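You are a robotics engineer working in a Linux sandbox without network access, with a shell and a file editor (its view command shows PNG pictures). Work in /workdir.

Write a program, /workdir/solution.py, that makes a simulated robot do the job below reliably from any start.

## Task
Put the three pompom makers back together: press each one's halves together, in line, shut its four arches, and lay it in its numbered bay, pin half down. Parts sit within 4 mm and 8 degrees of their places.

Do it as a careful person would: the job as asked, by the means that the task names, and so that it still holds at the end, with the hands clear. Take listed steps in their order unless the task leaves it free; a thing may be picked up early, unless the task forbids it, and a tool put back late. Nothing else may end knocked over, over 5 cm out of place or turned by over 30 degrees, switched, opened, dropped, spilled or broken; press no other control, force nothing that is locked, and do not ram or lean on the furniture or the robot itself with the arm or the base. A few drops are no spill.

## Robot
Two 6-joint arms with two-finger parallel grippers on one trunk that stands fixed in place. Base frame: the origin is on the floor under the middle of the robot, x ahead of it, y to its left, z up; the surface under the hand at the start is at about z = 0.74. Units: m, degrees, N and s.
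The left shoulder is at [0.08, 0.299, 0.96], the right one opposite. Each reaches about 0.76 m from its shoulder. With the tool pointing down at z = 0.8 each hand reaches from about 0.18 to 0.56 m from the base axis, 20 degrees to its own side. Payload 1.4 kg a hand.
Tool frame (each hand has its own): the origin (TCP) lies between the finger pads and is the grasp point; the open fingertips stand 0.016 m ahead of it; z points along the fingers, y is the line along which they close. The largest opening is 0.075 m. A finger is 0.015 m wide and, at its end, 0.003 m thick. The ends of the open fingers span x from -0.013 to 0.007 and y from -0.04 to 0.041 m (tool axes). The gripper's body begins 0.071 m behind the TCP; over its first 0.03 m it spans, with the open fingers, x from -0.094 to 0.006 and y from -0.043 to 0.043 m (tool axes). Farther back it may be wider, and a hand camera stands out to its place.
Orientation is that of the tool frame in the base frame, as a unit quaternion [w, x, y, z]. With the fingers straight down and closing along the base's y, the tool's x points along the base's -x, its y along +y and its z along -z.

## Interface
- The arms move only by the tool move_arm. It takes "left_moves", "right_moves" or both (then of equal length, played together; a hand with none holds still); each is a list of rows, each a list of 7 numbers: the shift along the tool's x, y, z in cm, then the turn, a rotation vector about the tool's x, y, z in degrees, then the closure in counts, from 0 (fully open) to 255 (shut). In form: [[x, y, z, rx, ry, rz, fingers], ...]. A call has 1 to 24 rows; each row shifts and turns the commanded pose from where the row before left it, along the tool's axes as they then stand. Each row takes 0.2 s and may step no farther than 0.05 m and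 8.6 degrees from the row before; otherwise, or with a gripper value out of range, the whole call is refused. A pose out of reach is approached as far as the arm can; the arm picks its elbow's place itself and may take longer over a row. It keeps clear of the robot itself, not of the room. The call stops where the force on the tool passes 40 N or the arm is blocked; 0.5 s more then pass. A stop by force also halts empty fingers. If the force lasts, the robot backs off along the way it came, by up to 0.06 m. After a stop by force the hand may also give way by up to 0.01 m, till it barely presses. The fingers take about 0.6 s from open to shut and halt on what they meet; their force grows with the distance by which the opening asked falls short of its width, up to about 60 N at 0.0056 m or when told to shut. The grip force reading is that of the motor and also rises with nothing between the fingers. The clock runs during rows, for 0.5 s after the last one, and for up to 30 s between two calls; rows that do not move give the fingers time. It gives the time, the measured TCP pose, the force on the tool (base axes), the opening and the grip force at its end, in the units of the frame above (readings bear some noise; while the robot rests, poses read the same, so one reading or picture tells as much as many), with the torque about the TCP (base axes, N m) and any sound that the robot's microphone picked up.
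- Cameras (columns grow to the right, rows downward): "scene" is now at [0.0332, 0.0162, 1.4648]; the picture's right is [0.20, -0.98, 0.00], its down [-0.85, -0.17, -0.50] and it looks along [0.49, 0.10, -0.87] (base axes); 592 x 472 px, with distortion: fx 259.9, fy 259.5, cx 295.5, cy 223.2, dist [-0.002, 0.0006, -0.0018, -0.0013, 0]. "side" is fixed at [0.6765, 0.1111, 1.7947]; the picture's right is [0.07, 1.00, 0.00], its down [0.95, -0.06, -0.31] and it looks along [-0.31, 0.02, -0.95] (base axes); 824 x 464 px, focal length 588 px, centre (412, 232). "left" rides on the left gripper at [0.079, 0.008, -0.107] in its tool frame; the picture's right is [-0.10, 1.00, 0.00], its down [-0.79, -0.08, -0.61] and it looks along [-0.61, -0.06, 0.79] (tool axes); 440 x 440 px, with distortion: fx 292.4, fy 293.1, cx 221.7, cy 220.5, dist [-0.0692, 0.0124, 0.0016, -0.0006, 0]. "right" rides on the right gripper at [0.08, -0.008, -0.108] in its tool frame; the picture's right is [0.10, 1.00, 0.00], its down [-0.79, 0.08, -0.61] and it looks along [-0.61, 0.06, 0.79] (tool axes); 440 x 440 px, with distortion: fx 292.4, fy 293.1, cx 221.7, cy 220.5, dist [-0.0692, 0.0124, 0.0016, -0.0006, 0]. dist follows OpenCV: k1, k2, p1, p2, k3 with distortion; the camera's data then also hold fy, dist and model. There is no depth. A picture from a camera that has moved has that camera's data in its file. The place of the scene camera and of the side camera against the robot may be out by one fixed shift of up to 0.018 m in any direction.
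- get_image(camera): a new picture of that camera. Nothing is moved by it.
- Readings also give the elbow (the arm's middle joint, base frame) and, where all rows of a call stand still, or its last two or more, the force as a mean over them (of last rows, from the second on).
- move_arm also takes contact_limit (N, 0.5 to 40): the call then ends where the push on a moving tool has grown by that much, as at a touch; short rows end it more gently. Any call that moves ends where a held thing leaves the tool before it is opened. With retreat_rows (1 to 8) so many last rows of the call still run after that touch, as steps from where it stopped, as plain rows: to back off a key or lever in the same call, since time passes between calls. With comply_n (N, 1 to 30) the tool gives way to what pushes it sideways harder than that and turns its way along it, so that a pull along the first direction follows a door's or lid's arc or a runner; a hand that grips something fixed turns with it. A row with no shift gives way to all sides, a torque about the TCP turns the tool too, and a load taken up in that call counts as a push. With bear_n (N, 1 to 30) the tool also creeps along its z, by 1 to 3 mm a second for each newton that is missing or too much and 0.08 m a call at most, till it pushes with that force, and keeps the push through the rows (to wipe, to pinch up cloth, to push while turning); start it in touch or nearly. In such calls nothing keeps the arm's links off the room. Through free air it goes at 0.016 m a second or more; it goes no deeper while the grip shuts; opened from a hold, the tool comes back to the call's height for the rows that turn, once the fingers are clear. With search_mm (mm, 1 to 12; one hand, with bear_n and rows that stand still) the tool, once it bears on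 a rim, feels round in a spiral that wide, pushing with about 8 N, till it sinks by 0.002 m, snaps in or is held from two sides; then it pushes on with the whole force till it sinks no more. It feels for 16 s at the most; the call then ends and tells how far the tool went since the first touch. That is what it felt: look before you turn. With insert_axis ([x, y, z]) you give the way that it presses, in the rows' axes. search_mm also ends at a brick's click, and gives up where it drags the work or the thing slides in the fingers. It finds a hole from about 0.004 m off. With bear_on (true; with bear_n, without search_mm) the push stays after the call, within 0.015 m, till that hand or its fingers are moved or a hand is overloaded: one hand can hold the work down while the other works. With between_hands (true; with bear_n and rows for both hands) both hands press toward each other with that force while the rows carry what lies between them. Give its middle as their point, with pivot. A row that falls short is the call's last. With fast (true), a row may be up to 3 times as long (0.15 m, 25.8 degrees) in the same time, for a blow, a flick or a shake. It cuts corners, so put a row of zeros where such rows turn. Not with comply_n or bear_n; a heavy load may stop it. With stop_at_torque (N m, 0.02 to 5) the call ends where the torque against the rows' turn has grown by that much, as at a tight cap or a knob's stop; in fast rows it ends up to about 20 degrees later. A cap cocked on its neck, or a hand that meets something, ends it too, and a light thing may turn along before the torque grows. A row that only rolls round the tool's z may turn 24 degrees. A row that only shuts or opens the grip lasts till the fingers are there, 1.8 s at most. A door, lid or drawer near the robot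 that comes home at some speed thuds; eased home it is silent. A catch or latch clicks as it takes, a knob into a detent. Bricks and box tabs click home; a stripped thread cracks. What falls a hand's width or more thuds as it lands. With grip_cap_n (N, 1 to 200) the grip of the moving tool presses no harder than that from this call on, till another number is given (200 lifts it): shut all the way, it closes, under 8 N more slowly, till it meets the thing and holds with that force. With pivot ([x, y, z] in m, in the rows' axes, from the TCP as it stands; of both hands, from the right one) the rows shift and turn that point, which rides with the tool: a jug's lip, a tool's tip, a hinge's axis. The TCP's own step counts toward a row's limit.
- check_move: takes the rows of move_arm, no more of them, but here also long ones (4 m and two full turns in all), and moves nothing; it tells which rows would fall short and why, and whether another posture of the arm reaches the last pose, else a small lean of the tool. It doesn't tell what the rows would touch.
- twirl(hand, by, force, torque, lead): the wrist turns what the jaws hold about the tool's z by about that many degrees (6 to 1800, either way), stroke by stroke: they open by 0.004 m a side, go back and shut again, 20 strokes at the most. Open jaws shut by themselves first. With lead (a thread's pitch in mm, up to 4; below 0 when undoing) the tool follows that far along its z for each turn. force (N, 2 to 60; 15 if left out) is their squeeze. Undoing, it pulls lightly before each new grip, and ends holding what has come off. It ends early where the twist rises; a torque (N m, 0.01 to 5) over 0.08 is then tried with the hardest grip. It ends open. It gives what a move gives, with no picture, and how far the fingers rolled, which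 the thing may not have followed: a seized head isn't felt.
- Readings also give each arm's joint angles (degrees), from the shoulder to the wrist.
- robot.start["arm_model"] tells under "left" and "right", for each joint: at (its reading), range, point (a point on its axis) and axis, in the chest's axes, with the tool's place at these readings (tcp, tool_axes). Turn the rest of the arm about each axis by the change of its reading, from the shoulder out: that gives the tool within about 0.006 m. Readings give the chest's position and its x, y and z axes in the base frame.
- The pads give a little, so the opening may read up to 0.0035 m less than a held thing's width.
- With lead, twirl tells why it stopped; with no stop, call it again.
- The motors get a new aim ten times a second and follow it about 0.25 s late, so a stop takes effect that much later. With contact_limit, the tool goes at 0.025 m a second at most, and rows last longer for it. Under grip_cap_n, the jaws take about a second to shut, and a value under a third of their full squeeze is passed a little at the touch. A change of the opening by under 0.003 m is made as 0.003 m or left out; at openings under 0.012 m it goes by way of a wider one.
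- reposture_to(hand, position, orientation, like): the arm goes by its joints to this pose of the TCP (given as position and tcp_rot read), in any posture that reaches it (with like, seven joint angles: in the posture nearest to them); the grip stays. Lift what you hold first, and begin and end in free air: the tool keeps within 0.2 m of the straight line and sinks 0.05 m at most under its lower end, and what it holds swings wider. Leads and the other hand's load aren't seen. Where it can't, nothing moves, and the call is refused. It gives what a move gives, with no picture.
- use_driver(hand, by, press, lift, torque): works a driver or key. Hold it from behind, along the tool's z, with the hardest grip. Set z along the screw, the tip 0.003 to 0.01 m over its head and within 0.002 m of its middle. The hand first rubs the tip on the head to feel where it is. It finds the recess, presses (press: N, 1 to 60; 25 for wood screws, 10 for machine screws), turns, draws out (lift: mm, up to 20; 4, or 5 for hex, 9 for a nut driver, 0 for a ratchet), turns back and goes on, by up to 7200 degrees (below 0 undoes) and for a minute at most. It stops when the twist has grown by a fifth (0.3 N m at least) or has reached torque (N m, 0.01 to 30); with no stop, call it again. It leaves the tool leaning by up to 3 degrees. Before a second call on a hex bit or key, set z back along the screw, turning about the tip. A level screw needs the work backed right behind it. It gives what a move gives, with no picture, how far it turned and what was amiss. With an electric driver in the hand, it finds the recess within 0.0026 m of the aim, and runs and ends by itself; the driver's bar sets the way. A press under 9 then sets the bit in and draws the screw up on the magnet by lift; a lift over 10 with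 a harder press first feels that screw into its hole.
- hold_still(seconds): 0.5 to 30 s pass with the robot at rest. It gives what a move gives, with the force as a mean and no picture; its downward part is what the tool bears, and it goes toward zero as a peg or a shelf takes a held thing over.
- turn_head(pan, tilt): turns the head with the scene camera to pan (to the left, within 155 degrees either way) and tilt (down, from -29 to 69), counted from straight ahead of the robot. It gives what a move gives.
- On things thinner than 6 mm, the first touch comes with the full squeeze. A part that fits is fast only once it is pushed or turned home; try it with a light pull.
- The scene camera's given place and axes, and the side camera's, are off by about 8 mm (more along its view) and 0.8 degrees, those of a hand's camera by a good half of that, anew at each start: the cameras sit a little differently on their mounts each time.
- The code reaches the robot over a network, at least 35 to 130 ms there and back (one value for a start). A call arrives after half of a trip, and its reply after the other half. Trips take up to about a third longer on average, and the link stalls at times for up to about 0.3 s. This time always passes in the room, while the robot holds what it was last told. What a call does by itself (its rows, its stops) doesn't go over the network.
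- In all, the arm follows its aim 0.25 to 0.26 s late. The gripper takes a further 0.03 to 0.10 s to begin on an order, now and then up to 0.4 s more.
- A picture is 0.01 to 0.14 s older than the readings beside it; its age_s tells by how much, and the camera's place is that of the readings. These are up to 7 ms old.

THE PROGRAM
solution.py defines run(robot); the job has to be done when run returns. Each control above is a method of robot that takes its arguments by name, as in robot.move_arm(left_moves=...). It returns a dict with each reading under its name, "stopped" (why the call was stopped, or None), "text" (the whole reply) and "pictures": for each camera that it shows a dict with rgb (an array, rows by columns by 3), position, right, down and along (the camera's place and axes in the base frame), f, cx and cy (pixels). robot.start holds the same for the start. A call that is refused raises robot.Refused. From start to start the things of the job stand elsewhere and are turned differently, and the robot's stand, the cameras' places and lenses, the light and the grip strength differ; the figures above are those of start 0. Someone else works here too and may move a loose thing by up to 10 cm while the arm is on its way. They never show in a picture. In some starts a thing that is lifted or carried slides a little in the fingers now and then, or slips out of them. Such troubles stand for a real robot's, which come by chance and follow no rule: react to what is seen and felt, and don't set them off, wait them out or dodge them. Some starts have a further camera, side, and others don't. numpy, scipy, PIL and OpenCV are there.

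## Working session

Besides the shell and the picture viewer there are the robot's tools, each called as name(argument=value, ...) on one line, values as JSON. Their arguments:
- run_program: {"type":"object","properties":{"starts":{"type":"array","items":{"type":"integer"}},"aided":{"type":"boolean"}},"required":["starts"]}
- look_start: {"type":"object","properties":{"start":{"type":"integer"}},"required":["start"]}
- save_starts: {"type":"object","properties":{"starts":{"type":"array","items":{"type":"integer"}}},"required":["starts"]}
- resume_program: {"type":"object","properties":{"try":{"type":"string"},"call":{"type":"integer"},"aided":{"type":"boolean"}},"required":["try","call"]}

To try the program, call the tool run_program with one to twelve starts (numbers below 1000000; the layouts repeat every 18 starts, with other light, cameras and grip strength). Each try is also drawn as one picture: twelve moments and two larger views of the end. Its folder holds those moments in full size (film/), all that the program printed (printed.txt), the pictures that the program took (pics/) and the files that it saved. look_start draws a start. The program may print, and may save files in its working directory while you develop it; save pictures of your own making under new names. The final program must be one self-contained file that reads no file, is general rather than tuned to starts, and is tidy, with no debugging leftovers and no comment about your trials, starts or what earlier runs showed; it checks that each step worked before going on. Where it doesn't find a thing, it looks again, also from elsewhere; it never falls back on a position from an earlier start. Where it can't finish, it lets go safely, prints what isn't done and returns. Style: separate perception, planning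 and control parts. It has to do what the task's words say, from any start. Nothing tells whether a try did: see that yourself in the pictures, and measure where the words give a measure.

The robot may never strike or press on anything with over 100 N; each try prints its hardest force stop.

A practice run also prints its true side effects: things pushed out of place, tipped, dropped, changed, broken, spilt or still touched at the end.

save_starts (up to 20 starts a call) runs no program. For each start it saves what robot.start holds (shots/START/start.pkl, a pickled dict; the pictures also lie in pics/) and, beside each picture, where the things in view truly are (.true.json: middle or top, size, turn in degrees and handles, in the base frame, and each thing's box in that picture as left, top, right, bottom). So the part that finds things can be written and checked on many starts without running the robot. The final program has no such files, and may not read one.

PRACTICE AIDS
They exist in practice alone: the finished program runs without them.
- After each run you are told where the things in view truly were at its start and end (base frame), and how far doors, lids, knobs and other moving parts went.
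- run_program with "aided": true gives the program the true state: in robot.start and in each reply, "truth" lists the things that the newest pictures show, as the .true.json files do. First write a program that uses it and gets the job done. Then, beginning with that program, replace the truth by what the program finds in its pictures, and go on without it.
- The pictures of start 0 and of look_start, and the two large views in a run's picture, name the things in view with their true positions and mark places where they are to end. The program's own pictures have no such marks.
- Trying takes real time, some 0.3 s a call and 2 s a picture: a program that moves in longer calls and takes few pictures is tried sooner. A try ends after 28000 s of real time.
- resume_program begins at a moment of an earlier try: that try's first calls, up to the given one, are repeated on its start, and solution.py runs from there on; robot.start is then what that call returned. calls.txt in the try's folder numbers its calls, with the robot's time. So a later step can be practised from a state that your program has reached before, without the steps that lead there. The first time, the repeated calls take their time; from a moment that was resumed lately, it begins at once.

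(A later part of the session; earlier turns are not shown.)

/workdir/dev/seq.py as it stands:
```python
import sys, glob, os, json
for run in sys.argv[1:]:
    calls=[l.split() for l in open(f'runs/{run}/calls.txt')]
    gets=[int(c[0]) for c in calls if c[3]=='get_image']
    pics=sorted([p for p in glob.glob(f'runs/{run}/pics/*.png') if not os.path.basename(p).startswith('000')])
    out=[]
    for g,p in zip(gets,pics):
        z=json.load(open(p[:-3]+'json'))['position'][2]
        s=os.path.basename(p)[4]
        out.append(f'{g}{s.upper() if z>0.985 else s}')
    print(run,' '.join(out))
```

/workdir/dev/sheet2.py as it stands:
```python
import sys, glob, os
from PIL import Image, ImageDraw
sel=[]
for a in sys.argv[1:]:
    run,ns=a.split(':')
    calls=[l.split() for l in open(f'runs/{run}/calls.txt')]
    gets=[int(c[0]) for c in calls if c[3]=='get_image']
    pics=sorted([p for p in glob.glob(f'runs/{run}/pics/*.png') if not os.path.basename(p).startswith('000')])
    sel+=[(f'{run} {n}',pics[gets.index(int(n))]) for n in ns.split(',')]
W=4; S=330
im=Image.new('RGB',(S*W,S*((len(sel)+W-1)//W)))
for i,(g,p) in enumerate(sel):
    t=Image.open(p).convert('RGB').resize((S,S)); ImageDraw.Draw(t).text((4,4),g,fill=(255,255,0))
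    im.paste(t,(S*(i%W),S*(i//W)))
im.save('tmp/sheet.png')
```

run_program(starts=[1117,1118,1119,1120,1122,1123])

```text
start 1117: the program ran to its end; ended at 959 s after 491 calls; force stops 0; side effects: none; picture: runs/059_start1117/film.png
truly, at the start (base frame, m): pin half middle [0.367, 0.062, 0.762], turned -167.0 degrees; pin half middle [0.403, 0.371, 0.758], turned 7.0 degrees; pin half middle [0.395, 0.179, 0.762], turned 32.0 degrees; socket half middle [0.352, -0.153, 0.757], turned 143.0 degrees; socket half middle [0.399, -0.305, 0.757], turned -159.0 degrees; socket half middle [0.394, -0.463, 0.757], turned -145.0 degrees; blue second lower arch middle [0.333, 0.136, 0.761], turned to 170.0 degrees (shut 0.0, open 180.0); white first lower arch middle [0.314, 0.048, 0.76], turned to 172.0 degrees (shut 0.0, open 180.0); white second lower arch middle [0.421, 0.075, 0.76], turned to 168.0 degrees (shut 0.0, open 180.0); white first upper arch middle [0.308, -0.119, 0.754], turned to 166.0 degrees (shut 0.0, open 180.0); blue first lower arch middle [0.458, 0.221, 0.761], turned to 168.0 degrees (shut 0.0, open 180.0); white second upper arch middle [0.397, -0.185, 0.754], turned to 171.0 degrees (shut 0.0, open 180.0); teal first upper arch middle [0.338, -0.33, 0.754], turned to 168.0 degrees (shut 0.0, open 180.0); work board middle [0.436, -0.08, 0.744], turned -90.0 degrees; teal second lower arch middle [0.338, 0.362, 0.762], turned to 168.7 degrees (shut 0.0, open 180.0); teal second upper arch middle [0.459, -0.279, 0.754], turned to 170.0 degrees (shut 0.0, open 180.0)
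truly, at the end (base frame, m): pin half middle [0.54, -0.008, 0.77], turned 180.0 degrees; pin half middle [0.541, -0.071, 0.77], turned -1.0 degrees; pin half middle [0.539, -0.148, 0.77], turned 180.0 degrees; socket half middle [0.54, -0.008, 0.782], turned 180.0 degrees; socket half middle [0.541, -0.071, 0.782], turned 179.0 degrees; socket half middle [0.539, -0.148, 0.782], turned 0.0 degrees
truly, parts that move: blue second lower arch turns from 0 (shut) to 180 (open) degrees: 170 at the start, -0 to 170 on the way, 0 at the end; white first lower arch turns from 0 (shut) to 180 (open) degrees: 172 at the start, -0 to 172 on the way, 0 at the end; white second lower arch turns from 0 (shut) to 180 (open) degrees: 168 at the start, -0 to 168 on the way, 0 at the end; white first upper arch turns from 0 (shut) to 180 (open) degrees: 166 at the start, 0 to 166 on the way, 0 at the end; blue first lower arch turns from 0 (shut) to 180 (open) degrees: 168 at the start, -0 to 168 on the way, 0 at the end; white second upper arch turns from 0 (shut) to 180 (open) degrees: 171 at the start, -0 to 171 on the way, 0 at the end; teal first upper arch turns from 0 (shut) to 180 (open) degrees: 168 at the start, -0 to 169.3 on the way, 0 at the end; teal second lower arch turns from 0 (shut) to 180 (open) degrees: 168.7 at the start, -0 to 168.7 on the way, 0 at the end
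Looking again, because the 38 mm pin half is not where it was.
The 38 mm maker lies shut in its bay.
The 48 mm maker lies shut in its bay.
The 58 mm maker lies shut in its bay.

start 1118: the program ran to its end; ended at 1049 s after 546 calls; force stops 0; side effects: none; picture: runs/059_start1118/film.png
truly, at the start (base frame, m): pin half middle [0.37, 0.116, 0.762], turned 16.0 degrees; pin half middle [0.409, 0.299, 0.762], turned 18.0 degrees; pin half middle [0.39, 0.206, 0.762], turned 174.0 degrees; socket half middle [0.38, -0.526, 0.755], turned 125.0 degrees; socket half middle [0.302, -0.108, 0.757], turned -121.0 degrees; socket half middle [0.339, -0.368, 0.757], turned 9.0 degrees; blue first lower arch middle [0.314, 0.213, 0.761], turned to 168.0 degrees (shut 0.0, open 180.0); blue second upper arch middle [0.265, -0.382, 0.754], turned to 169.0 degrees (shut 0.0, open 180.0); white first upper arch middle [0.349, -0.481, 0.756], turned to 166.0 degrees (shut 0.0, open 180.0); teal second lower arch middle [0.347, 0.277, 0.76], turned to 169.0 degrees (shut 0.0, open 180.0); white second lower arch middle [0.317, 0.101, 0.76], turned to 168.0 degrees (shut 0.0, open 180.0); white first lower arch middle [0.422, 0.133, 0.76], turned to 172.0 degrees (shut 0.0, open 180.0); blue second lower arch middle [0.466, 0.201, 0.761], turned to 170.0 degrees (shut 0.0, open 180.0); blue first upper arch middle [0.414, -0.354, 0.754], turned to 170.0 degrees (shut 0.0, open 180.0); teal first lower arch middle [0.47, 0.322, 0.76], turned to 170.0 degrees (shut 0.0, open 180.0); white second upper arch middle [0.412, -0.57, 0.748], turned to 171.0 degrees (shut 0.0, open 180.0)
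truly, at the end (base frame, m): pin half middle [0.488, -0.009, 0.77], turned 179.0 degrees; pin half middle [0.491, -0.073, 0.77], turned -179.0 degrees; pin half middle [0.488, -0.147, 0.77], turned -179.0 degrees; socket half middle [0.488, -0.009, 0.782], turned 0.0 degrees; socket half middle [0.491, -0.073, 0.782], turned 0.0 degrees; socket half middle [0.488, -0.147, 0.782], turned -179.0 degrees; pompom kit box middle [0.294, -0.859, 0.758], turned 3.0 degrees
truly, parts that move: blue first lower arch turns from 0 (shut) to 180 (open) degrees: 168 at the start, -0 to 170.4 on the way, 0 at the end; blue second upper arch turns from 0 (shut) to 180 (open) degrees: 169 at the start, -0 to 171.2 on the way, 0 at the end; white first upper arch turns from 0 (shut) to 180 (open) degrees: 166 at the start, -0 to 166 on the way, 0 at the end; teal second lower arch turns from 0 (shut) to 180 (open) degrees: 169 at the start, -0 to 169 on the way, 0 at the end; white second lower arch turns from 0 (shut) to 180 (open) degrees: 168 at the start, -0 to 168.1 on the way, 0 at the end; white first lower arch turns from 0 (shut) to 180 (open) degrees: 172 at the start, 0 to 172 on the way, 0 at the end; blue second lower arch turns from 0 (shut) to 180 (open) degrees: 170 at the start, -0 to 170 on the way, 0 at the end; blue first upper arch turns from 0 (shut) to 180 (open) degrees: 170 at the start, -0 to 170 on the way, 0 at the end
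Looking again, because the left hand was stopped: out of reach.
The 38 mm maker lies shut in its bay.
The 48 mm maker lies shut in its bay.
The 58 mm maker lies shut in its bay.

start 1119: the program ran to its end; ended at 1017 s after 560 calls; force stops 0; side effects: none; picture: runs/059_start1119/film.png
truly, at the start (base frame, m): pin half middle [0.436, 0.08, 0.762], turned 83.0 degrees; pin half middle [0.601, 0.445, 0.762], turned -135.0 degrees; pin half middle [0.48, 0.328, 0.762], turned -38.0 degrees; socket half middle [0.544, -0.364, 0.757], turned -174.0 degrees; socket half middle [0.452, -0.087, 0.757], turned 157.0 degrees; socket half middle [0.508, -0.257, 0.757], turned 149.0 degrees; white first lower arch middle [0.441, 0.135, 0.76], turned to 172.0 degrees (shut 0.0, open 180.0); blue second lower arch middle [0.418, 0.372, 0.761], turned to 170.0 degrees (shut 0.0, open 180.0); white first upper arch middle [0.489, -0.369, 0.754], turned to 166.0 degrees (shut 0.0, open 180.0); white second lower arch middle [0.43, 0.025, 0.76], turned to 168.0 degrees (shut 0.0, open 180.0); blue first lower arch middle [0.541, 0.283, 0.761], turned to 168.0 degrees (shut 0.0, open 180.0); blue first upper arch middle [0.442, -0.22, 0.754], turned to 170.0 degrees (shut 0.0, open 180.0); work board middle [0.536, 0.07, 0.744], turned -90.0 degrees; teal first upper arch middle [0.392, -0.062, 0.754], turned to 168.0 degrees (shut 0.0, open 180.0); teal first lower arch middle [0.556, 0.398, 0.76], turned to 170.0 degrees (shut 0.0, open 180.0); blue second upper arch middle [0.574, -0.294, 0.754], turned to 169.0 degrees (shut 0.0, open 180.0)
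truly, at the end (base frame, m): pin half middle [0.641, 0.142, 0.77], turned -178.0 degrees; pin half middle [0.639, 0.077, 0.77], turned 180.0 degrees; pin half middle [0.639, 0.005, 0.77], turned 1.0 degrees; socket half middle [0.641, 0.142, 0.782], turned -178.0 degrees; socket half middle [0.639, 0.077, 0.782], turned 180.0 degrees; socket half middle [0.639, 0.005, 0.782], turned -180.0 degrees; pompom kit box middle [0.444, -0.709, 0.758], turned 3.0 degrees
truly, parts that move: white first lower arch turns from 0 (shut) to 180 (open) degrees: 172 at the start, -0 to 172 on the way, 0 at the end; blue second lower arch turns from 0 (shut) to 180 (open) degrees: 170 at the start, -0 to 170 on the way, -0 at the end; white first upper arch turns from 0 (shut) to 180 (open) degrees: 166 at the start, -0 to 166 on the way, 0 at the end; white second lower arch turns from 0 (shut) to 180 (open) degrees: 168 at the start, -0 to 168 on the way, 0 at the end; blue first lower arch turns from 0 (shut) to 180 (open) degrees: 168 at the start, 0 to 168 on the way, -0 at the end; blue first upper arch turns from 0 (shut) to 180 (open) degrees: 170 at the start, -0 to 170 on the way, 0 at the end; teal first upper arch turns from 0 (shut) to 180 (open) degrees: 168 at the start, -0 to 168 on the way, 0 at the end; teal first lower arch turns from 0 (shut) to 180 (open) degrees: 170 at the start, -0 to 170 on the way, 0 at the end
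The 38 mm maker lies shut in its bay.
The 48 mm maker lies shut in its bay.
The 58 mm maker lies shut in its bay.

start 1120: the program ran to its end; ended at 988 s after 501 calls; force stops 0; side effects: none; picture: runs/059_start1120/film.png
truly, at the start (base frame, m): pin half middle [0.334, 0.143, 0.762], turned -43.0 degrees; pin half middle [0.415, 0.343, 0.762], turned 136.0 degrees; pin half middle [0.351, 0.241, 0.762], turned 126.0 degrees; socket half middle [0.39, -0.426, 0.757], turned 7.0 degrees; socket half middle [0.333, -0.047, 0.757], turned 69.0 degrees; socket half middle [0.427, -0.31, 0.757], turned -158.0 degrees; white second lower arch middle [0.294, 0.18, 0.76], turned to 168.0 degrees (shut 0.0, open 180.0); teal second upper arch middle [0.311, -0.109, 0.754], turned to 170.0 degrees (shut 0.0, open 180.0); blue second lower arch middle [0.398, 0.182, 0.761], turned to 170.0 degrees (shut 0.0, open 180.0); white first lower arch middle [0.376, 0.107, 0.76], turned to 172.0 degrees (shut 0.0, open 180.0); blue first lower arch middle [0.305, 0.301, 0.761], turned to 168.0 degrees (shut 0.0, open 180.0); teal first upper arch middle [0.356, 0.014, 0.754], turned to 168.0 degrees (shut 0.0, open 180.0); teal second lower arch middle [0.463, 0.298, 0.76], turned to 169.0 degrees (shut 0.0, open 180.0); work board middle [0.436, -0.08, 0.744], turned -90.0 degrees; teal first lower arch middle [0.367, 0.387, 0.76], turned to 170.0 degrees (shut 0.0, open 180.0); maker holder middle [0.53, -0.083, 0.759], turned -90.0 degrees
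truly, at the end (base frame, m): pin half middle [0.541, -0.01, 0.77], turned 0.0 degrees; pin half middle [0.54, -0.071, 0.77], turned 180.0 degrees; socket half middle [0.541, -0.01, 0.782], turned 1.0 degrees; socket half middle [0.54, -0.071, 0.782], turned 0.0 degrees; socket half middle [0.541, -0.147, 0.782], turned 0.0 degrees
truly, parts that move: white second lower arch turns from 0 (shut) to 180 (open) degrees: 168 at the start, -0 to 168 on the way, 0 at the end; teal second upper arch turns from 0 (shut) to 180 (open) degrees: 170 at the start, -0 to 172.4 on the way, 0 at the end; blue second lower arch turns from 0 (shut) to 180 (open) degrees: 170 at the start, 0 to 170 on the way, -0 at the end; white first lower arch turns from 0 (shut) to 180 (open) degrees: 172 at the start, -0 to 172 on the way, 0 at the end; blue first lower arch turns from 0 (shut) to 180 (open) degrees: 168 at the start, -0 to 168 on the way, 0 at the end; teal first upper arch turns from 0 (shut) to 180 (open) degrees: 168 at the start, -0 to 168 on the way, 0 at the end; teal second lower arch turns from 0 (shut) to 180 (open) degrees: 169 at the start, -0 to 169 on the way, 0 at the end; teal first lower arch turns from 0 (shut) to 180 (open) degrees: 170 at the start, -0 to 170 on the way, 0 at the end
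The 38 mm maker lies shut in its bay.
The 48 mm maker lies shut in its bay.
The 58 mm maker lies shut in its bay.

start 1122: the program ran to its end; ended at 933 s after 478 calls; force stops 0; side effects: none; picture: runs/059_start1122/film.png
truly, at the start (base frame, m): pin half middle [0.388, 0.07, 0.762], turned -18.0 degrees; pin half middle [0.361, 0.354, 0.762], turned -88.0 degrees; pin half middle [0.502, 0.24, 0.762], turned 97.0 degrees; socket half middle [0.348, -0.473, 0.757], turned -79.0 degrees; socket half middle [0.475, -0.245, 0.757], turned -14.0 degrees; socket half middle [0.505, -0.338, 0.757], turned -6.0 degrees; white second upper arch middle [0.336, -0.419, 0.754], turned to 171.0 degrees (shut 0.0, open 180.0); white second lower arch middle [0.336, 0.087, 0.76], turned to 168.0 degrees (shut 0.0, open 180.0); white first upper arch middle [0.358, -0.527, 0.754], turned to 166.0 degrees (shut 0.0, open 180.0); white first lower arch middle [0.441, 0.055, 0.76], turned to 172.0 degrees (shut 0.0, open 180.0); teal first lower arch middle [0.365, 0.289, 0.76], turned to 170.0 degrees (shut 0.0, open 180.0); blue second upper arch middle [0.429, -0.332, 0.754], turned to 169.0 degrees (shut 0.0, open 180.0); blue second lower arch middle [0.514, 0.165, 0.761], turned to 170.0 degrees (shut 0.0, open 180.0); work board middle [0.436, -0.08, 0.744], turned -90.0 degrees; teal second upper arch middle [0.411, -0.231, 0.754], turned to 170.0 degrees (shut 0.0, open 180.0); blue first lower arch middle [0.491, 0.315, 0.761], turned to 168.0 degrees (shut 0.0, open 180.0)
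truly, at the end (base frame, m): pin half middle [0.538, -0.008, 0.77], turned -1.0 degrees; pin half middle [0.541, -0.071, 0.77], turned -1.0 degrees; pin half middle [0.541, -0.146, 0.77], turned 180.0 degrees; socket half middle [0.538, -0.008, 0.782], turned 0.0 degrees; socket half middle [0.541, -0.071, 0.782], turned 0.0 degrees; socket half middle [0.541, -0.146, 0.782], turned -1.0 degrees
truly, parts that move: white second upper arch turns from 0 (shut) to 180 (open) degrees: 171 at the start, -0 to 171 on the way, 0 at the end; white second lower arch turns from 0 (shut) to 180 (open) degrees: 168 at the start, -0 to 168 on the way, 0 at the end; white first upper arch turns from 0 (shut) to 180 (open) degrees: 166 at the start, -0 to 166 on the way, 0 at the end; white first lower arch turns from 0 (shut) to 180 (open) degrees: 172 at the start, 0 to 172 on the way, 0 at the end; teal first lower arch turns from 0 (shut) to 180 (open) degrees: 170 at the start, -0 to 170 on the way, 0 at the end; blue second upper arch turns from 0 (shut) to 180 (open) degrees: 169 at the start, -0 to 169.4 on the way, 0 at the end; blue second lower arch turns from 0 (shut) to 180 (open) degrees: 170 at the start, 0 to 170 on the way, 0 at the end; teal second upper arch turns from 0 (shut) to 180 (open) degrees: 170 at the start, -0 to 172.6 on the way, 0 at the end
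The 38 mm maker lies shut in its bay.
The 48 mm maker lies shut in its bay.
The 58 mm maker lies shut in its bay.

start 1123: the program ran to its end; ended at 921 s after 479 calls; force stops 0; side effects: none; picture: runs/059_start1123/film.png
truly, at the start (base frame, m): pin half middle [0.373, 0.158, 0.762], turned -124.0 degrees; pin half middle [0.326, 0.312, 0.762], turned 102.0 degrees; pin half middle [0.499, 0.294, 0.762], turned -106.0 degrees; socket half middle [0.435, -0.478, 0.757], turned -99.0 degrees; socket half middle [0.363, -0.261, 0.757], turned 29.0 degrees; socket half middle [0.421, -0.338, 0.757], turned 4.0 degrees; teal second lower arch middle [0.341, 0.249, 0.76], turned to 169.0 degrees (shut 0.0, open 180.0); white second lower arch middle [0.404, 0.204, 0.76], turned to 168.0 degrees (shut 0.0, open 180.0); white first lower arch middle [0.344, 0.112, 0.76], turned to 172.0 degrees (shut 0.0, open 180.0); blue first lower arch middle [0.48, 0.221, 0.761], turned to 168.0 degrees (shut 0.0, open 180.0); teal first lower arch middle [0.31, 0.376, 0.76], turned to 170.0 degrees (shut 0.0, open 180.0); work board middle [0.436, -0.08, 0.744], turned -90.0 degrees; blue second lower arch middle [0.517, 0.368, 0.761], turned to 170.0 degrees (shut 0.0, open 180.0); teal first upper arch middle [0.42, -0.228, 0.754], turned to 168.0 degrees (shut 0.0, open 180.0); teal second upper arch middle [0.307, -0.294, 0.754], turned to 170.0 degrees (shut 0.0, open 180.0); maker holder middle [0.53, -0.083, 0.759], turned -90.0 degrees
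truly, at the end (base frame, m): pin half middle [0.539, -0.007, 0.77], turned 0.0 degrees; pin half middle [0.539, -0.072, 0.77], turned 179.0 degrees; pin half middle [0.54, -0.147, 0.77], turned 0.0 degrees; socket half middle [0.539, -0.007, 0.782], turned -1.0 degrees; socket half middle [0.539, -0.072, 0.782], turned -1.0 degrees; socket half middle [0.54, -0.147, 0.782], turned 0.0 degrees
truly, parts that move: teal second lower arch turns from 0 (shut) to 180 (open) degrees: 169 at the start, -0 to 169 on the way, 0 at the end; white second lower arch turns from 0 (shut) to 180 (open) degrees: 168 at the start, -0 to 168 on the way, 0 at the end; white first lower arch turns from 0 (shut) to 180 (open) degrees: 172 at the start, -0 to 172 on the way, 0 at the end; blue first lower arch turns from 0 (shut) to 180 (open) degrees: 168 at the start, -0 to 168.1 on the way, 0 at the end; teal first lower arch turns from 0 (shut) to 180 (open) degrees: 170 at the start, -0 to 170 on the way, 0 at the end; blue second lower arch turns from 0 (shut) to 180 (open) degrees: 170 at the start, -0 to 170 on the way, 0 at the end; teal first upper arch turns from 0 (shut) to 180 (open) degrees: 168 at the start, -0 to 168 on the way, 0 at the end; teal second upper arch turns from 0 (shut) to 180 (open) degrees: 170 at the start, -0 to 171.1 on the way, 0 at the end
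The 38 mm maker lies shut in its bay.
The 48 mm maker lies shut in its bay.
The 58 mm maker lies shut in its bay.
```

```bash
cd /workdir; python dev/seq.py 059_start1120 059_start1118; grep -n -v "move_arm$\|get_image$" runs/059_start1118/calls.txt | head; grep -n "was stopped" -B22 -A8 solution.py | cut -c1-160
```

```text
059_start1120 2L 4R 6S 9L 11L 13L 15L 17R 19R 21R 23R 26r 28r 36r 38r 45r 49l 51l 57l 59l 66l 70r 72r 78r 80r 82r 86r 91r 92r 100r 103r 107l 130r 134r 136r 152l 154l 162l 164l 167l 171l 176l 182l 184L 186L 188L 190L 193R 195R 197R 199R 202l 204l 210l 212l 219l 223r 225r 232r 234r 236r 238r 243r 244r 252r 256r 260l 284r 288r 290r 299r 301r 307r 309r 312r 317r 322r 326r 332r 335R 337R 339R 341R 345L 347L 349L 351L 354l 356l 363l 365l 372l 376r 378r 388r 390r 392r 396r 401r 402r 410r 414r 418l 441r 445r 447r 456r 458r 465r 467r 470r 474r 480r 483R 485R 487R 489R 493L 495L 497L 499L
059_start1118 2L 3R 5S 8L 10L 12L 14L 16R 18R 20R 22R 24l 26l 33l 35l 42l 44l 46l 53l 55l 62l 66r 68r 77r 80r 82r 87r 92r 97r 98r 106r 110r 113l 135r 139r 141r 151r 153r 165r 167r 170r 174r 180r 182R 184R 186R 188R 192L 194L 196L 198L 200l 202l 209l 211l 218l 220l 222l 229l 231l 238l 241l 243l 253l 255l 257l 262l 267l 268l 276l 279l 283r 306r 312l 314l 330r 332r 343r 345r 348r 354r 356R 358R 360R 362R 366L 368L 370L 372L 374l 381L 383L 385L 387L 389R 391R 393R 395R 397l 399l 405l 407l 414l 417r 419r 429r 432r 434r 439r 441r 446r 447r 455r 459r 462l 485r 491l 493l 504r 506r 514r 516r 519r 522r 528r 530R 532R 534R 536R 539L 541L 543L 545L
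4:4 6.7 s turn_head
1269-        for first in range(0, len(commands), 24):
1270-            part = np.array([self.joints + self.lead, *commands[first:first + 24]])
1271-            poses = self.arm.tool(part, False)
1272-            steps = np.linalg.inv(poses[:-1]) @ poses[1:]
1273-            rows = [[*row, self.closure] for row in np.c_[steps[:, :3, 3] * 100, rotation_vector(steps) / DEG].tolist()]
1274-            try:
1275-                reply = self.robot.move_arm(**{self.side + "_moves": rows}, **options)
1276-            except self.robot.Refused as refusal:
1277-                raise Setback(f"the {self.side} hand's move was refused: {refusal}") from refusal
1278-            self.lead = part[-1] - self.joints
1279-            self._read(reply)
1280-            self.partner._read(reply)
1281-            self.heard = reply["text"].partition("heard:")[2].partition("\n")[0]
1282-            fell_short = f"{self.side} hand out of reach" in reply["text"] and np.ptp(part, axis=0).max() > 2 * DEG
1283-            trouble = reply["stopped"] or fell_short and "out of reach"
1284-            if trouble:
1285-                self.lead = np.zeros(6)
1286-            if reply["stopped"]:
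1287-                self.partner.lead = np.zeros(6)
1288-            if self.load and self.gap < self.load.width - 4 * MM:
1289-                self.load, trouble = None, "the part slipped out"
1290-            if trouble:
1291:                raise Setback(f"the {self.side} hand was stopped: {trouble}")
1292-
1293-    def _track(self, goals, step):
1294-        """Joint angles along straight lines through the goals."""
1295-        track, here = [self.joints], self.pose
1296-        for goal in goals:
1297-            change = difference(here, goal)
1298-            count = int(max(np.linalg.norm(change[:3]) / step, np.linalg.norm(change[3:]) / (6 * DEG))) + 1
1299-            for share in np.arange(1, count + 1) / count:
```

```bash
cd /workdir; python dev/sheet2.py 059_start1120:465,474,480,483 059_start1118:356,366,374,381; sed -n 372,381p runs/059_start1118/calls.txt
```

```text
372 694.4 s get_image
373 703.8 s move_arm
374 703.8 s get_image
375 705.9 s move_arm
376 707.3 s move_arm
377 712.6 s move_arm
378 714.6 s move_arm
379 720.0 s move_arm
380 722.0 s move_arm
381 722.1 s get_image
```

View /workdir/tmp/sheet.png

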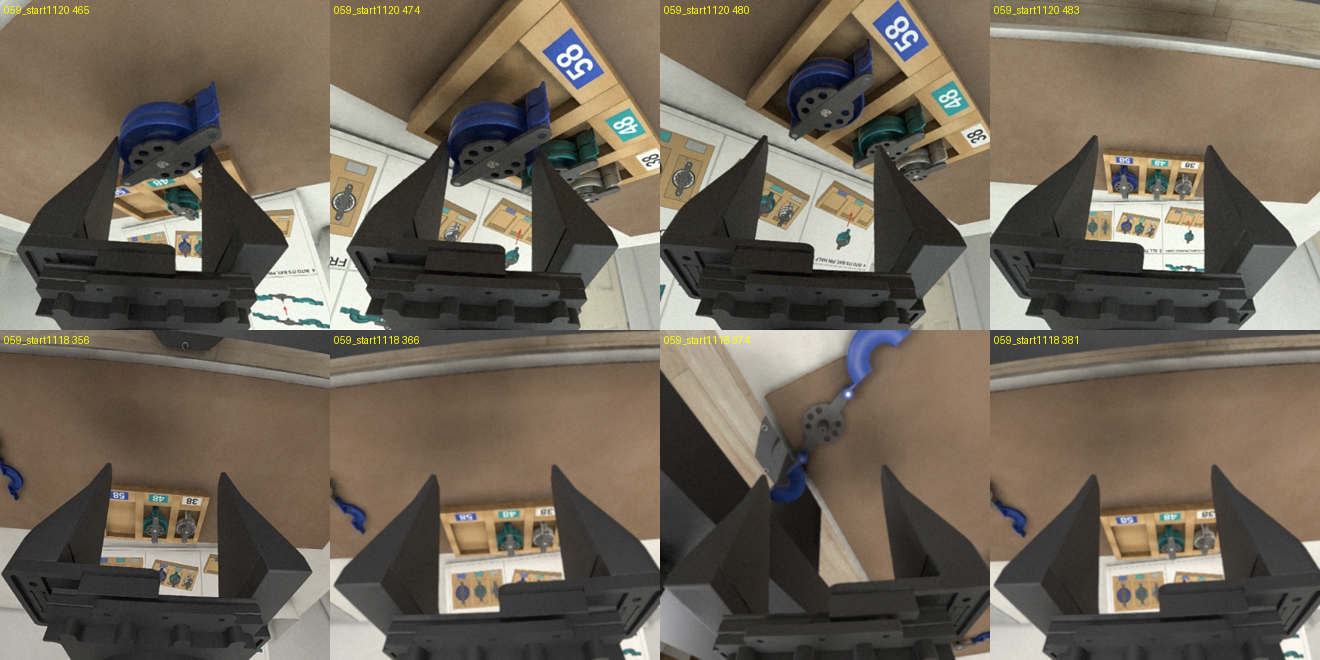

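run_program(starts=[1124,1125,1126,1127,1128,1129])

```text
start 1124: the program ran to its end; ended at 914 s after 488 calls; force stops 0; side effects: none; picture: runs/060_start1124/film.png
truly, at the start (base frame, m): pin half middle [0.581, 0.292, 0.762], turned -13.0 degrees; pin half middle [0.599, 0.182, 0.762], turned 168.0 degrees; pin half middle [0.517, 0.076, 0.762], turned -166.0 degrees; socket half middle [0.522, -0.569, 0.757], turned -60.0 degrees; socket half middle [0.482, -0.224, 0.757], turned 107.0 degrees; socket half middle [0.565, -0.469, 0.757], turned -28.0 degrees; blue first lower arch middle [0.444, 0.056, 0.761], turned to 168.0 degrees (shut 0.0, open 180.0); teal first lower arch middle [0.535, 0.194, 0.76], turned to 170.0 degrees (shut 0.0, open 180.0); white second lower arch middle [0.527, 0.305, 0.76], turned to 168.0 degrees (shut 0.0, open 180.0); blue second upper arch middle [0.497, -0.435, 0.754], turned to 169.0 degrees (shut 0.0, open 180.0); white second upper arch middle [0.493, -0.522, 0.754], turned to 171.0 degrees (shut 0.0, open 180.0); blue second lower arch middle [0.59, 0.097, 0.761], turned to 170.0 degrees (shut 0.0, open 180.0); teal second upper arch middle [0.503, -0.286, 0.754], turned to 170.0 degrees (shut 0.0, open 180.0); teal first upper arch middle [0.462, -0.162, 0.754], turned to 168.0 degrees (shut 0.0, open 180.0); white first lower arch middle [0.635, 0.281, 0.76], turned to 172.0 degrees (shut 0.0, open 180.0); teal second lower arch middle [0.663, 0.17, 0.76], turned to 169.0 degrees (shut 0.0, open 180.0)
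truly, at the end (base frame, m): pin half middle [0.64, -0.057, 0.77], turned 180.0 degrees; pin half middle [0.64, -0.121, 0.77], turned 0.0 degrees; pin half middle [0.64, -0.197, 0.77], turned 179.0 degrees; socket half middle [0.64, -0.057, 0.782], turned -180.0 degrees; socket half middle [0.64, -0.121, 0.782], turned -1.0 degrees; socket half middle [0.64, -0.197, 0.782], turned -1.0 degrees
truly, parts that move: blue first lower arch turns from 0 (shut) to 180 (open) degrees: 168 at the start, -0 to 168 on the way, 0 at the end; teal first lower arch turns from 0 (shut) to 180 (open) degrees: 170 at the start, -0 to 170 on the way, 0 at the end; white second lower arch turns from 0 (shut) to 180 (open) degrees: 168 at the start, -0 to 168 on the way, 0 at the end; blue second upper arch turns from 0 (shut) to 180 (open) degrees: 169 at the start, -0 to 169.1 on the way, 0 at the end; white second upper arch turns from 0 (shut) to 180 (open) degrees: 171 at the start, -0 to 171.1 on the way, 0 at the end; blue second lower arch turns from 0 (shut) to 180 (open) degrees: 170 at the start, -0 to 170 on the way, 0 at the end; teal second upper arch turns from 0 (shut) to 180 (open) degrees: 170 at the start, -0 to 170.1 on the way, 0 at the end; teal first upper arch turns from 0 (shut) to 180 (open) degrees: 168 at the start, -0 to 168 on the way, 0 at the end
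The 38 mm maker lies shut in its bay.
The 48 mm maker lies shut in its bay.
The 58 mm maker lies shut in its bay.

start 1125: the program ran to its end; ended at 971 s after 492 calls; force stops 0; side effects: none; picture: runs/060_start1125/film.png
truly, at the start (base frame, m): pin half middle [0.336, 0.115, 0.762], turned -137.0 degrees; pin half middle [0.344, 0.395, 0.762], turned 42.0 degrees; pin half middle [0.481, 0.203, 0.762], turned 116.0 degrees; socket half middle [0.435, -0.412, 0.757], turned 41.0 degrees; socket half middle [0.412, -0.005, 0.757], turned 103.0 degrees; socket half middle [0.441, -0.301, 0.757], turned 24.0 degrees; white second lower arch middle [0.376, 0.153, 0.76], turned to 168.0 degrees (shut 0.0, open 180.0); teal second upper arch middle [0.428, -0.068, 0.754], turned to 170.0 degrees (shut 0.0, open 180.0); teal second lower arch middle [0.296, 0.35, 0.76], turned to 169.0 degrees (shut 0.0, open 180.0); blue first lower arch middle [0.446, 0.271, 0.761], turned to 168.0 degrees (shut 0.0, open 180.0); work board middle [0.436, -0.03, 0.744], turned -90.0 degrees; white first lower arch middle [0.297, 0.076, 0.76], turned to 172.0 degrees (shut 0.0, open 180.0); teal first upper arch middle [0.397, 0.059, 0.754], turned to 168.0 degrees (shut 0.0, open 180.0); maker holder middle [0.53, -0.033, 0.759], turned -90.0 degrees; blue second lower arch middle [0.517, 0.137, 0.761], turned to 170.0 degrees (shut 0.0, open 180.0); teal first lower arch middle [0.391, 0.44, 0.76], turned to 170.0 degrees (shut 0.0, open 180.0)
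truly, at the end (base frame, m): pin half middle [0.539, 0.04, 0.77], turned -1.0 degrees; pin half middle [0.541, -0.021, 0.77], turned 179.0 degrees; pin half middle [0.54, -0.096, 0.77], turned 179.0 degrees; socket half middle [0.539, 0.04, 0.782], turned 180.0 degrees; socket half middle [0.541, -0.021, 0.782], turned 179.0 degrees; socket half middle [0.54, -0.096, 0.782], turned 180.0 degrees; pompom kit box middle [0.344, -0.809, 0.758], turned 3.0 degrees
truly, parts that move: white second lower arch turns from 0 (shut) to 180 (open) degrees: 168 at the start, -0 to 168 on the way, 0 at the end; teal second upper arch turns from 0 (shut) to 180 (open) degrees: 170 at the start, -0 to 170 on the way, 0 at the end; teal second lower arch turns from 0 (shut) to 180 (open) degrees: 169 at the start, 0 to 169 on the way, 0 at the end; blue first lower arch turns from 0 (shut) to 180 (open) degrees: 168 at the start, -0 to 168 on the way, 0 at the end; white first lower arch turns from 0 (shut) to 180 (open) degrees: 172 at the start, 0 to 172 on the way, 0 at the end; teal first upper arch turns from 0 (shut) to 180 (open) degrees: 168 at the start, 0 to 168 on the way, 0 at the end; blue second lower arch turns from 0 (shut) to 180 (open) degrees: 170 at the start, 0 to 170 on the way, 0 at the end; teal first lower arch turns from 0 (shut) to 180 (open) degrees: 170 at the start, -0 to 170 on the way, 0 at the end
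The 38 mm maker lies shut in its bay.
The 48 mm maker lies shut in its bay.
The 58 mm maker lies shut in its bay.

start 1126: the program ran to its end; ended at 1048 s after 517 calls; force stops 0; side effects: none; picture: runs/060_start1126/film.png
truly, at the start (base frame, m): pin half middle [0.429, 0.128, 0.762], turned -1.0 degrees; pin half middle [0.43, 0.361, 0.762], turned 11.0 degrees; pin half middle [0.489, 0.221, 0.762], turned 136.0 degrees; socket half middle [0.354, -0.38, 0.757], turned 165.0 degrees; socket half middle [0.324, -0.039, 0.757], turned 57.0 degrees; socket half middle [0.421, -0.288, 0.757], turned 4.0 degrees; white second lower arch middle [0.374, 0.129, 0.76], turned to 168.0 degrees (shut 0.0, open 180.0); blue first lower arch middle [0.433, 0.272, 0.761], turned to 168.0 degrees (shut 0.0, open 180.0); teal second upper arch middle [0.29, -0.095, 0.754], turned to 170.0 degrees (shut 0.0, open 180.0); white first lower arch middle [0.484, 0.129, 0.76], turned to 172.0 degrees (shut 0.0, open 180.0); teal second lower arch middle [0.366, 0.347, 0.76], turned to 169.0 degrees (shut 0.0, open 180.0); teal first upper arch middle [0.359, 0.016, 0.754], turned to 168.0 degrees (shut 0.0, open 180.0); blue second lower arch middle [0.546, 0.171, 0.761], turned to 170.0 degrees (shut 0.0, open 180.0); work board middle [0.436, -0.03, 0.744], turned -90.0 degrees; teal first lower arch middle [0.494, 0.376, 0.76], turned to 170.0 degrees (shut 0.0, open 180.0); blue second upper arch middle [0.346, -0.296, 0.754], turned to 169.0 degrees (shut 0.0, open 180.0)
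truly, at the end (base frame, m): pin half middle [0.54, 0.039, 0.77], turned -1.0 degrees; pin half middle [0.54, -0.021, 0.77], turned -1.0 degrees; pin half middle [0.54, -0.098, 0.77], turned 179.0 degrees; socket half middle [0.54, 0.039, 0.782], turned -180.0 degrees; socket half middle [0.54, -0.021, 0.782], turned -1.0 degrees; socket half middle [0.54, -0.098, 0.782], turned -1.0 degrees; pompom kit box middle [0.344, -0.809, 0.758], turned 3.0 degrees
truly, parts that move: white second lower arch turns from 0 (shut) to 180 (open) degrees: 168 at the start, -0 to 168 on the way, 0 at the end; blue first lower arch turns from 0 (shut) to 180 (open) degrees: 168 at the start, -0 to 168 on the way, 0 at the end; teal second upper arch turns from 0 (shut) to 180 (open) degrees: 170 at the start, -0 to 174.3 on the way, 0 at the end; white first lower arch turns from 0 (shut) to 180 (open) degrees: 172 at the start, 0 to 172 on the way, 0 at the end; teal second lower arch turns from 0 (shut) to 180 (open) degrees: 169 at the start, -0 to 169 on the way, 0 at the end; teal first upper arch turns from 0 (shut) to 180 (open) degrees: 168 at the start, -0 to 168 on the way, 0 at the end; blue second lower arch turns from 0 (shut) to 180 (open) degrees: 170 at the start, -0 to 170 on the way, 0 at the end; teal first lower arch turns from 0 (shut) to 180 (open) degrees: 170 at the start, -0 to 170 on the way, 0 at the end
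Looking again, because the 48 mm pin half is not where it was.
The 38 mm maker lies shut in its bay.
The 48 mm maker lies shut in its bay.
The 58 mm maker lies shut in its bay.

start 1127: the program ran to its end; ended at 891 s after 471 calls; force stops 0; side effects: none; picture: runs/060_start1127/film.png
truly, at the start (base frame, m): pin half middle [0.396, -0.05, 0.762], turned -7.0 degrees; pin half middle [0.434, 0.219, 0.762], turned -149.0 degrees; pin half middle [0.471, 0.132, 0.762], turned 6.0 degrees; socket half middle [0.486, -0.561, 0.757], turned -102.0 degrees; socket half middle [0.447, -0.244, 0.757], turned 130.0 degrees; socket half middle [0.422, -0.463, 0.757], turned -84.0 degrees; teal first upper arch middle [0.404, -0.194, 0.754], turned to 168.0 degrees (shut 0.0, open 180.0); white second lower arch middle [0.341, -0.044, 0.76], turned to 168.0 degrees (shut 0.0, open 180.0); blue second lower arch middle [0.396, 0.121, 0.761], turned to 170.0 degrees (shut 0.0, open 180.0); teal first lower arch middle [0.379, 0.183, 0.76], turned to 170.0 degrees (shut 0.0, open 180.0); teal second upper arch middle [0.49, -0.293, 0.754], turned to 170.0 degrees (shut 0.0, open 180.0); work board middle [0.486, -0.13, 0.744], turned -90.0 degrees; white first lower arch middle [0.451, -0.055, 0.76], turned to 172.0 degrees (shut 0.0, open 180.0); blue second upper arch middle [0.412, -0.388, 0.754], turned to 169.0 degrees (shut 0.0, open 180.0); maker holder middle [0.58, -0.133, 0.759], turned -90.0 degrees; blue first lower arch middle [0.546, 0.142, 0.761], turned to 168.0 degrees (shut 0.0, open 180.0)
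truly, at the end (base frame, m): pin half middle [0.588, -0.058, 0.77], turned -1.0 degrees; pin half middle [0.59, -0.122, 0.77], turned 179.0 degrees; pin half middle [0.591, -0.197, 0.77], turned 0.0 degrees; socket half middle [0.588, -0.058, 0.782], turned -1.0 degrees; socket half middle [0.59, -0.122, 0.782], turned 179.0 degrees; socket half middle [0.591, -0.197, 0.782], turned 0.0 degrees
truly, parts that move: teal first upper arch turns from 0 (shut) to 180 (open) degrees: 168 at the start, -0 to 168.1 on the way, 0 at the end; white second lower arch turns from 0 (shut) to 180 (open) degrees: 168 at the start, -0 to 168 on the way, 0 at the end; blue second lower arch turns from 0 (shut) to 180 (open) degrees: 170 at the start, -0 to 170 on the way, 0 at the end; teal first lower arch turns from 0 (shut) to 180 (open) degrees: 170 at the start, -0 to 170 on the way, 0 at the end; teal second upper arch turns from 0 (shut) to 180 (open) degrees: 170 at the start, -0 to 170 on the way, 0 at the end; white first lower arch turns from 0 (shut) to 180 (open) degrees: 172 at the start, -0 to 172 on the way, 0 at the end; blue second upper arch turns from 0 (shut) to 180 (open) degrees: 169 at the start, -0 to 169 on the way, 0 at the end; blue first lower arch turns from 0 (shut) to 180 (open) degrees: 168 at the start, 0 to 168 on the way, 0 at the end
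The 38 mm maker lies shut in its bay.
The 48 mm maker lies shut in its bay.
The 58 mm maker lies shut in its bay.

start 1128: the program ran to its end; ended at 1054 s after 546 calls; force stops 0; side effects: none; picture: runs/060_start1128/film.png
truly, at the start (base frame, m): pin half middle [0.465, 0.092, 0.762], turned -120.0 degrees; pin half middle [0.559, 0.472, 0.76], turned 35.0 degrees; pin half middle [0.481, 0.273, 0.762], turned -120.0 degrees; socket half middle [0.486, -0.415, 0.757], turned 22.0 degrees; socket half middle [0.464, -0.343, 0.757], turned -179.0 degrees; socket half middle [0.611, -0.244, 0.757], turned 19.0 degrees; white second upper arch middle [0.436, -0.437, 0.754], turned to 171.0 degrees (shut 0.0, open 180.0); teal first upper arch middle [0.399, -0.345, 0.754], turned to 168.0 degrees (shut 0.0, open 180.0); teal second lower arch middle [0.506, 0.434, 0.765], turned to 169.0 degrees (shut 0.0, open 180.0); blue second lower arch middle [0.516, 0.34, 0.761], turned to 170.0 degrees (shut 0.0, open 180.0); white first upper arch middle [0.537, -0.395, 0.754], turned to 166.0 degrees (shut 0.0, open 180.0); teal second upper arch middle [0.529, -0.34, 0.754], turned to 170.0 degrees (shut 0.0, open 180.0); blue first lower arch middle [0.444, 0.207, 0.761], turned to 168.0 degrees (shut 0.0, open 180.0); blue second upper arch middle [0.54, -0.27, 0.754], turned to 169.0 degrees (shut 0.0, open 180.0); pompom kit box middle [0.444, -0.759, 0.758], turned 3.0 degrees; teal first lower arch middle [0.611, 0.511, 0.751], turned to 170.0 degrees (shut 0.0, open 180.0)
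truly, at the end (base frame, m): pin half middle [0.641, 0.091, 0.77], turned -1.0 degrees; pin half middle [0.642, 0.027, 0.77], turned 0.0 degrees; pin half middle [0.641, -0.046, 0.77], turned -2.0 degrees; socket half middle [0.641, 0.091, 0.782], turned -1.0 degrees; socket half middle [0.642, 0.027, 0.782], turned 179.0 degrees; socket half middle [0.641, -0.046, 0.782], turned -2.0 degrees; pompom kit box middle [0.444, -0.759, 0.758], turned 3.0 degrees
truly, parts that move: white second upper arch turns from 0 (shut) to 180 (open) degrees: 171 at the start, -0 to 171 on the way, 0 at the end; teal first upper arch turns from 0 (shut) to 180 (open) degrees: 168 at the start, -0 to 168.1 on the way, 0 at the end; teal second lower arch turns from 0 (shut) to 180 (open) degrees: 169 at the start, -0 to 169 on the way, -0 at the end; blue second lower arch turns from 0 (shut) to 180 (open) degrees: 170 at the start, -0 to 170.2 on the way, 0 at the end; white first upper arch turns from 0 (shut) to 180 (open) degrees: 166 at the start, -0 to 166 on the way, 0 at the end; teal second upper arch turns from 0 (shut) to 180 (open) degrees: 170 at the start, -0 to 170 on the way, 0 at the end; blue first lower arch turns from 0 (shut) to 180 (open) degrees: 168 at the start, 0 to 168 on the way, 0 at the end; blue second upper arch turns from 0 (shut) to 180 (open) degrees: 169 at the start, -0 to 169.1 on the way, 0 at the end
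The 38 mm maker lies shut in its bay.
The 48 mm maker lies shut in its bay.
The 58 mm maker lies shut in its bay.

start 1129: the program ran to its end; ended at 1218 s after 626 calls; force stops 0; side effects: none; picture: runs/060_start1129/film.png
truly, at the start (base frame, m): pin half middle [0.395, 0.044, 0.762], turned 74.0 degrees; pin half middle [0.462, 0.344, 0.762], turned -24.0 degrees; pin half middle [0.535, 0.219, 0.762], turned -171.0 degrees; socket half middle [0.402, -0.489, 0.757], turned -144.0 degrees; socket half middle [0.438, -0.133, 0.757], turned -73.0 degrees; socket half middle [0.516, -0.415, 0.757], turned -57.0 degrees; white first lower arch middle [0.409, 0.097, 0.76], turned to 172.0 degrees (shut 0.0, open 180.0); teal second upper arch middle [0.417, -0.071, 0.754], turned to 170.0 degrees (shut 0.0, open 180.0); white second lower arch middle [0.379, -0.009, 0.76], turned to 168.0 degrees (shut 0.0, open 180.0); blue first lower arch middle [0.46, 0.206, 0.761], turned to 168.0 degrees (shut 0.0, open 180.0); teal first upper arch middle [0.458, -0.195, 0.754], turned to 168.0 degrees (shut 0.0, open 180.0); work board middle [0.486, -0.08, 0.744], turned -90.0 degrees; teal second lower arch middle [0.401, 0.369, 0.76], turned to 169.0 degrees (shut 0.0, open 180.0); blue second upper arch middle [0.472, -0.353, 0.754], turned to 169.0 degrees (shut 0.0, open 180.0); teal first lower arch middle [0.523, 0.32, 0.76], turned to 170.0 degrees (shut 0.0, open 180.0); maker holder middle [0.58, -0.083, 0.759], turned -90.0 degrees
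truly, at the end (base frame, m): pin half middle [0.591, -0.009, 0.77], turned -1.0 degrees; pin half middle [0.587, -0.072, 0.77], turned -1.0 degrees; pin half middle [0.59, -0.147, 0.77], turned 179.0 degrees; socket half middle [0.591, -0.009, 0.782], turned 179.0 degrees; socket half middle [0.587, -0.072, 0.782], turned -1.0 degrees; socket half middle [0.59, -0.147, 0.782], turned -1.0 degrees
truly, parts that move: white first lower arch turns from 0 (shut) to 180 (open) degrees: 172 at the start, -0 to 172 on the way, 0 at the end; teal second upper arch turns from 0 (shut) to 180 (open) degrees: 170 at the start, -0 to 170 on the way, 0 at the end; white second lower arch turns from 0 (shut) to 180 (open) degrees: 168 at the start, 0 to 168 on the way, 0 at the end; blue first lower arch turns from 0 (shut) to 180 (open) degrees: 168 at the start, -0 to 168 on the way, -0 at the end; teal first upper arch turns from 0 (shut) to 180 (open) degrees: 168 at the start, -0 to 168 on the way, 0 at the end; teal second lower arch turns from 0 (shut) to 180 (open) degrees: 169 at the start, -0 to 169 on the way, 0 at the end; blue second upper arch turns from 0 (shut) to 180 (open) degrees: 169 at the start, -0 to 169 on the way, 0 at the end; teal first lower arch turns from 0 (shut) to 180 (open) degrees: 170 at the start, 0 to 170 on the way, 0 at the end
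Looking again, because the 38 mm maker does not go home on the holder.
The 38 mm maker lies shut in its bay.
The 48 mm maker lies shut in its bay.
The 58 mm maker lies shut in its bay.
```

```bash
cd /workdir; python dev/seq.py 060_start1129 059_start1117 060_start1126
```

```text
060_start1129 2L 4R 6S 9L 11L 13L 15L 17R 19R 21R 23R 26l 28l 37l 39l 46l 50r 52r 61r 64r 66r 70r 75r 80r 84r 89r 90r 98r 102r 105l 129r 135l 137l 150r 152r 161r 163r 166r 171r 176r 179r 194L 196L 198L 200L 202R 204R 206R 208R 211l 213l 224r 226r 236r 238r 241r 246r 251r 256r 261r 266r 269r 272r 275r 278r 283r 289r 291R 293R 295R 297R 301L 303L 305L 307L 310l 312l 319l 321l 328l 333r 335r 346r 348r 350r 355r 360r 363r 368r 369r 377r 381r 385l 410r 416l 418l 431r 433r 442r 444r 447r 451r 457r 459R 461R 463R 465R 469L 471L 473L 475L 478l 480l 487l 489l 496l 500r 502r 508r 510r 512r 517r 522r 527r 528r 536r 539r 543l 568r 571r 573r 581r 583r 590r 592r 595r 600r 606r 608R 610R 612R 614R 618L 620L 622L 624L
059_start1117 2L 4R 6S 9L 11L 13L 15L 17R 19R 21R 23R 26l 28l 33L 35L 37L 39L 41R 43R 45R 47R 50l 52l 58l 60l 67l 72r 74r 83r 85r 87r 92r 97r 98r 106r 110r 114l 140r 144r 146r 160r 162r 172r 174r 177r 182r 188r 190R 192R 194R 196R 200L 202L 204L 206L 209l 211l 217l 219l 226l 230r 232r 238r 240r 242r 245r 250r 251r 259r 262r 266l 288r 291r 293r 303r 305r 313r 315r 318r 323r 326r 332r 334R 336R 338R 340R 344L 346L 348L 350L 353l 355l 361l 363l 370l 374r 376r 382r 384r 386r 391r 396r 397r 405r 409r 413l 435r 439r 441r 449r 451r 457r 459r 462r 465r 471r 473R 475R 477R 479R 483L 485L 487L 489L
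060_start1126 2L 4R 6S 9L 11L 13L 15L 18R 20R 22R 24R 27r 29r 38r 40r 47r 51l 53l 63l 65l 72l 76r 78r 88r 90r 92r 97r 98r 106r 109r 113l 135r 139r 141r 153l 155l 164l 166l 169l 171l 175l 181l 183L 185L 187L 189L 193R 195R 197R 199R 202l 204l 209L 211L 213L 215L 218R 220R 222R 224R 227l 229l 235l 237l 244l 248r 250r 261r 263r 265r 269r 274r 275r 283r 287r 291l 315r 319r 321r 329r 331r 337r 339r 342r 348r 350R 352R 354R 356R 360L 362L 364L 366L 369l 371l 377l 379l 386l 390r 392r 399r 401r 403r 408r 413r 414r 422r 425r 429l 452r 455r 457r 468r 470r 480r 482r 485r 490r 497r 499R 501R 503R 505R 509L 511L 513L 515L
```

```bash
cd /workdir; python dev/sheet2.py 060_start1129:161,163,166,171,176,179,194,236,251,272,283,289 059_start1117:26,28 060_start1126:202,204
```

```text
(no output)
```

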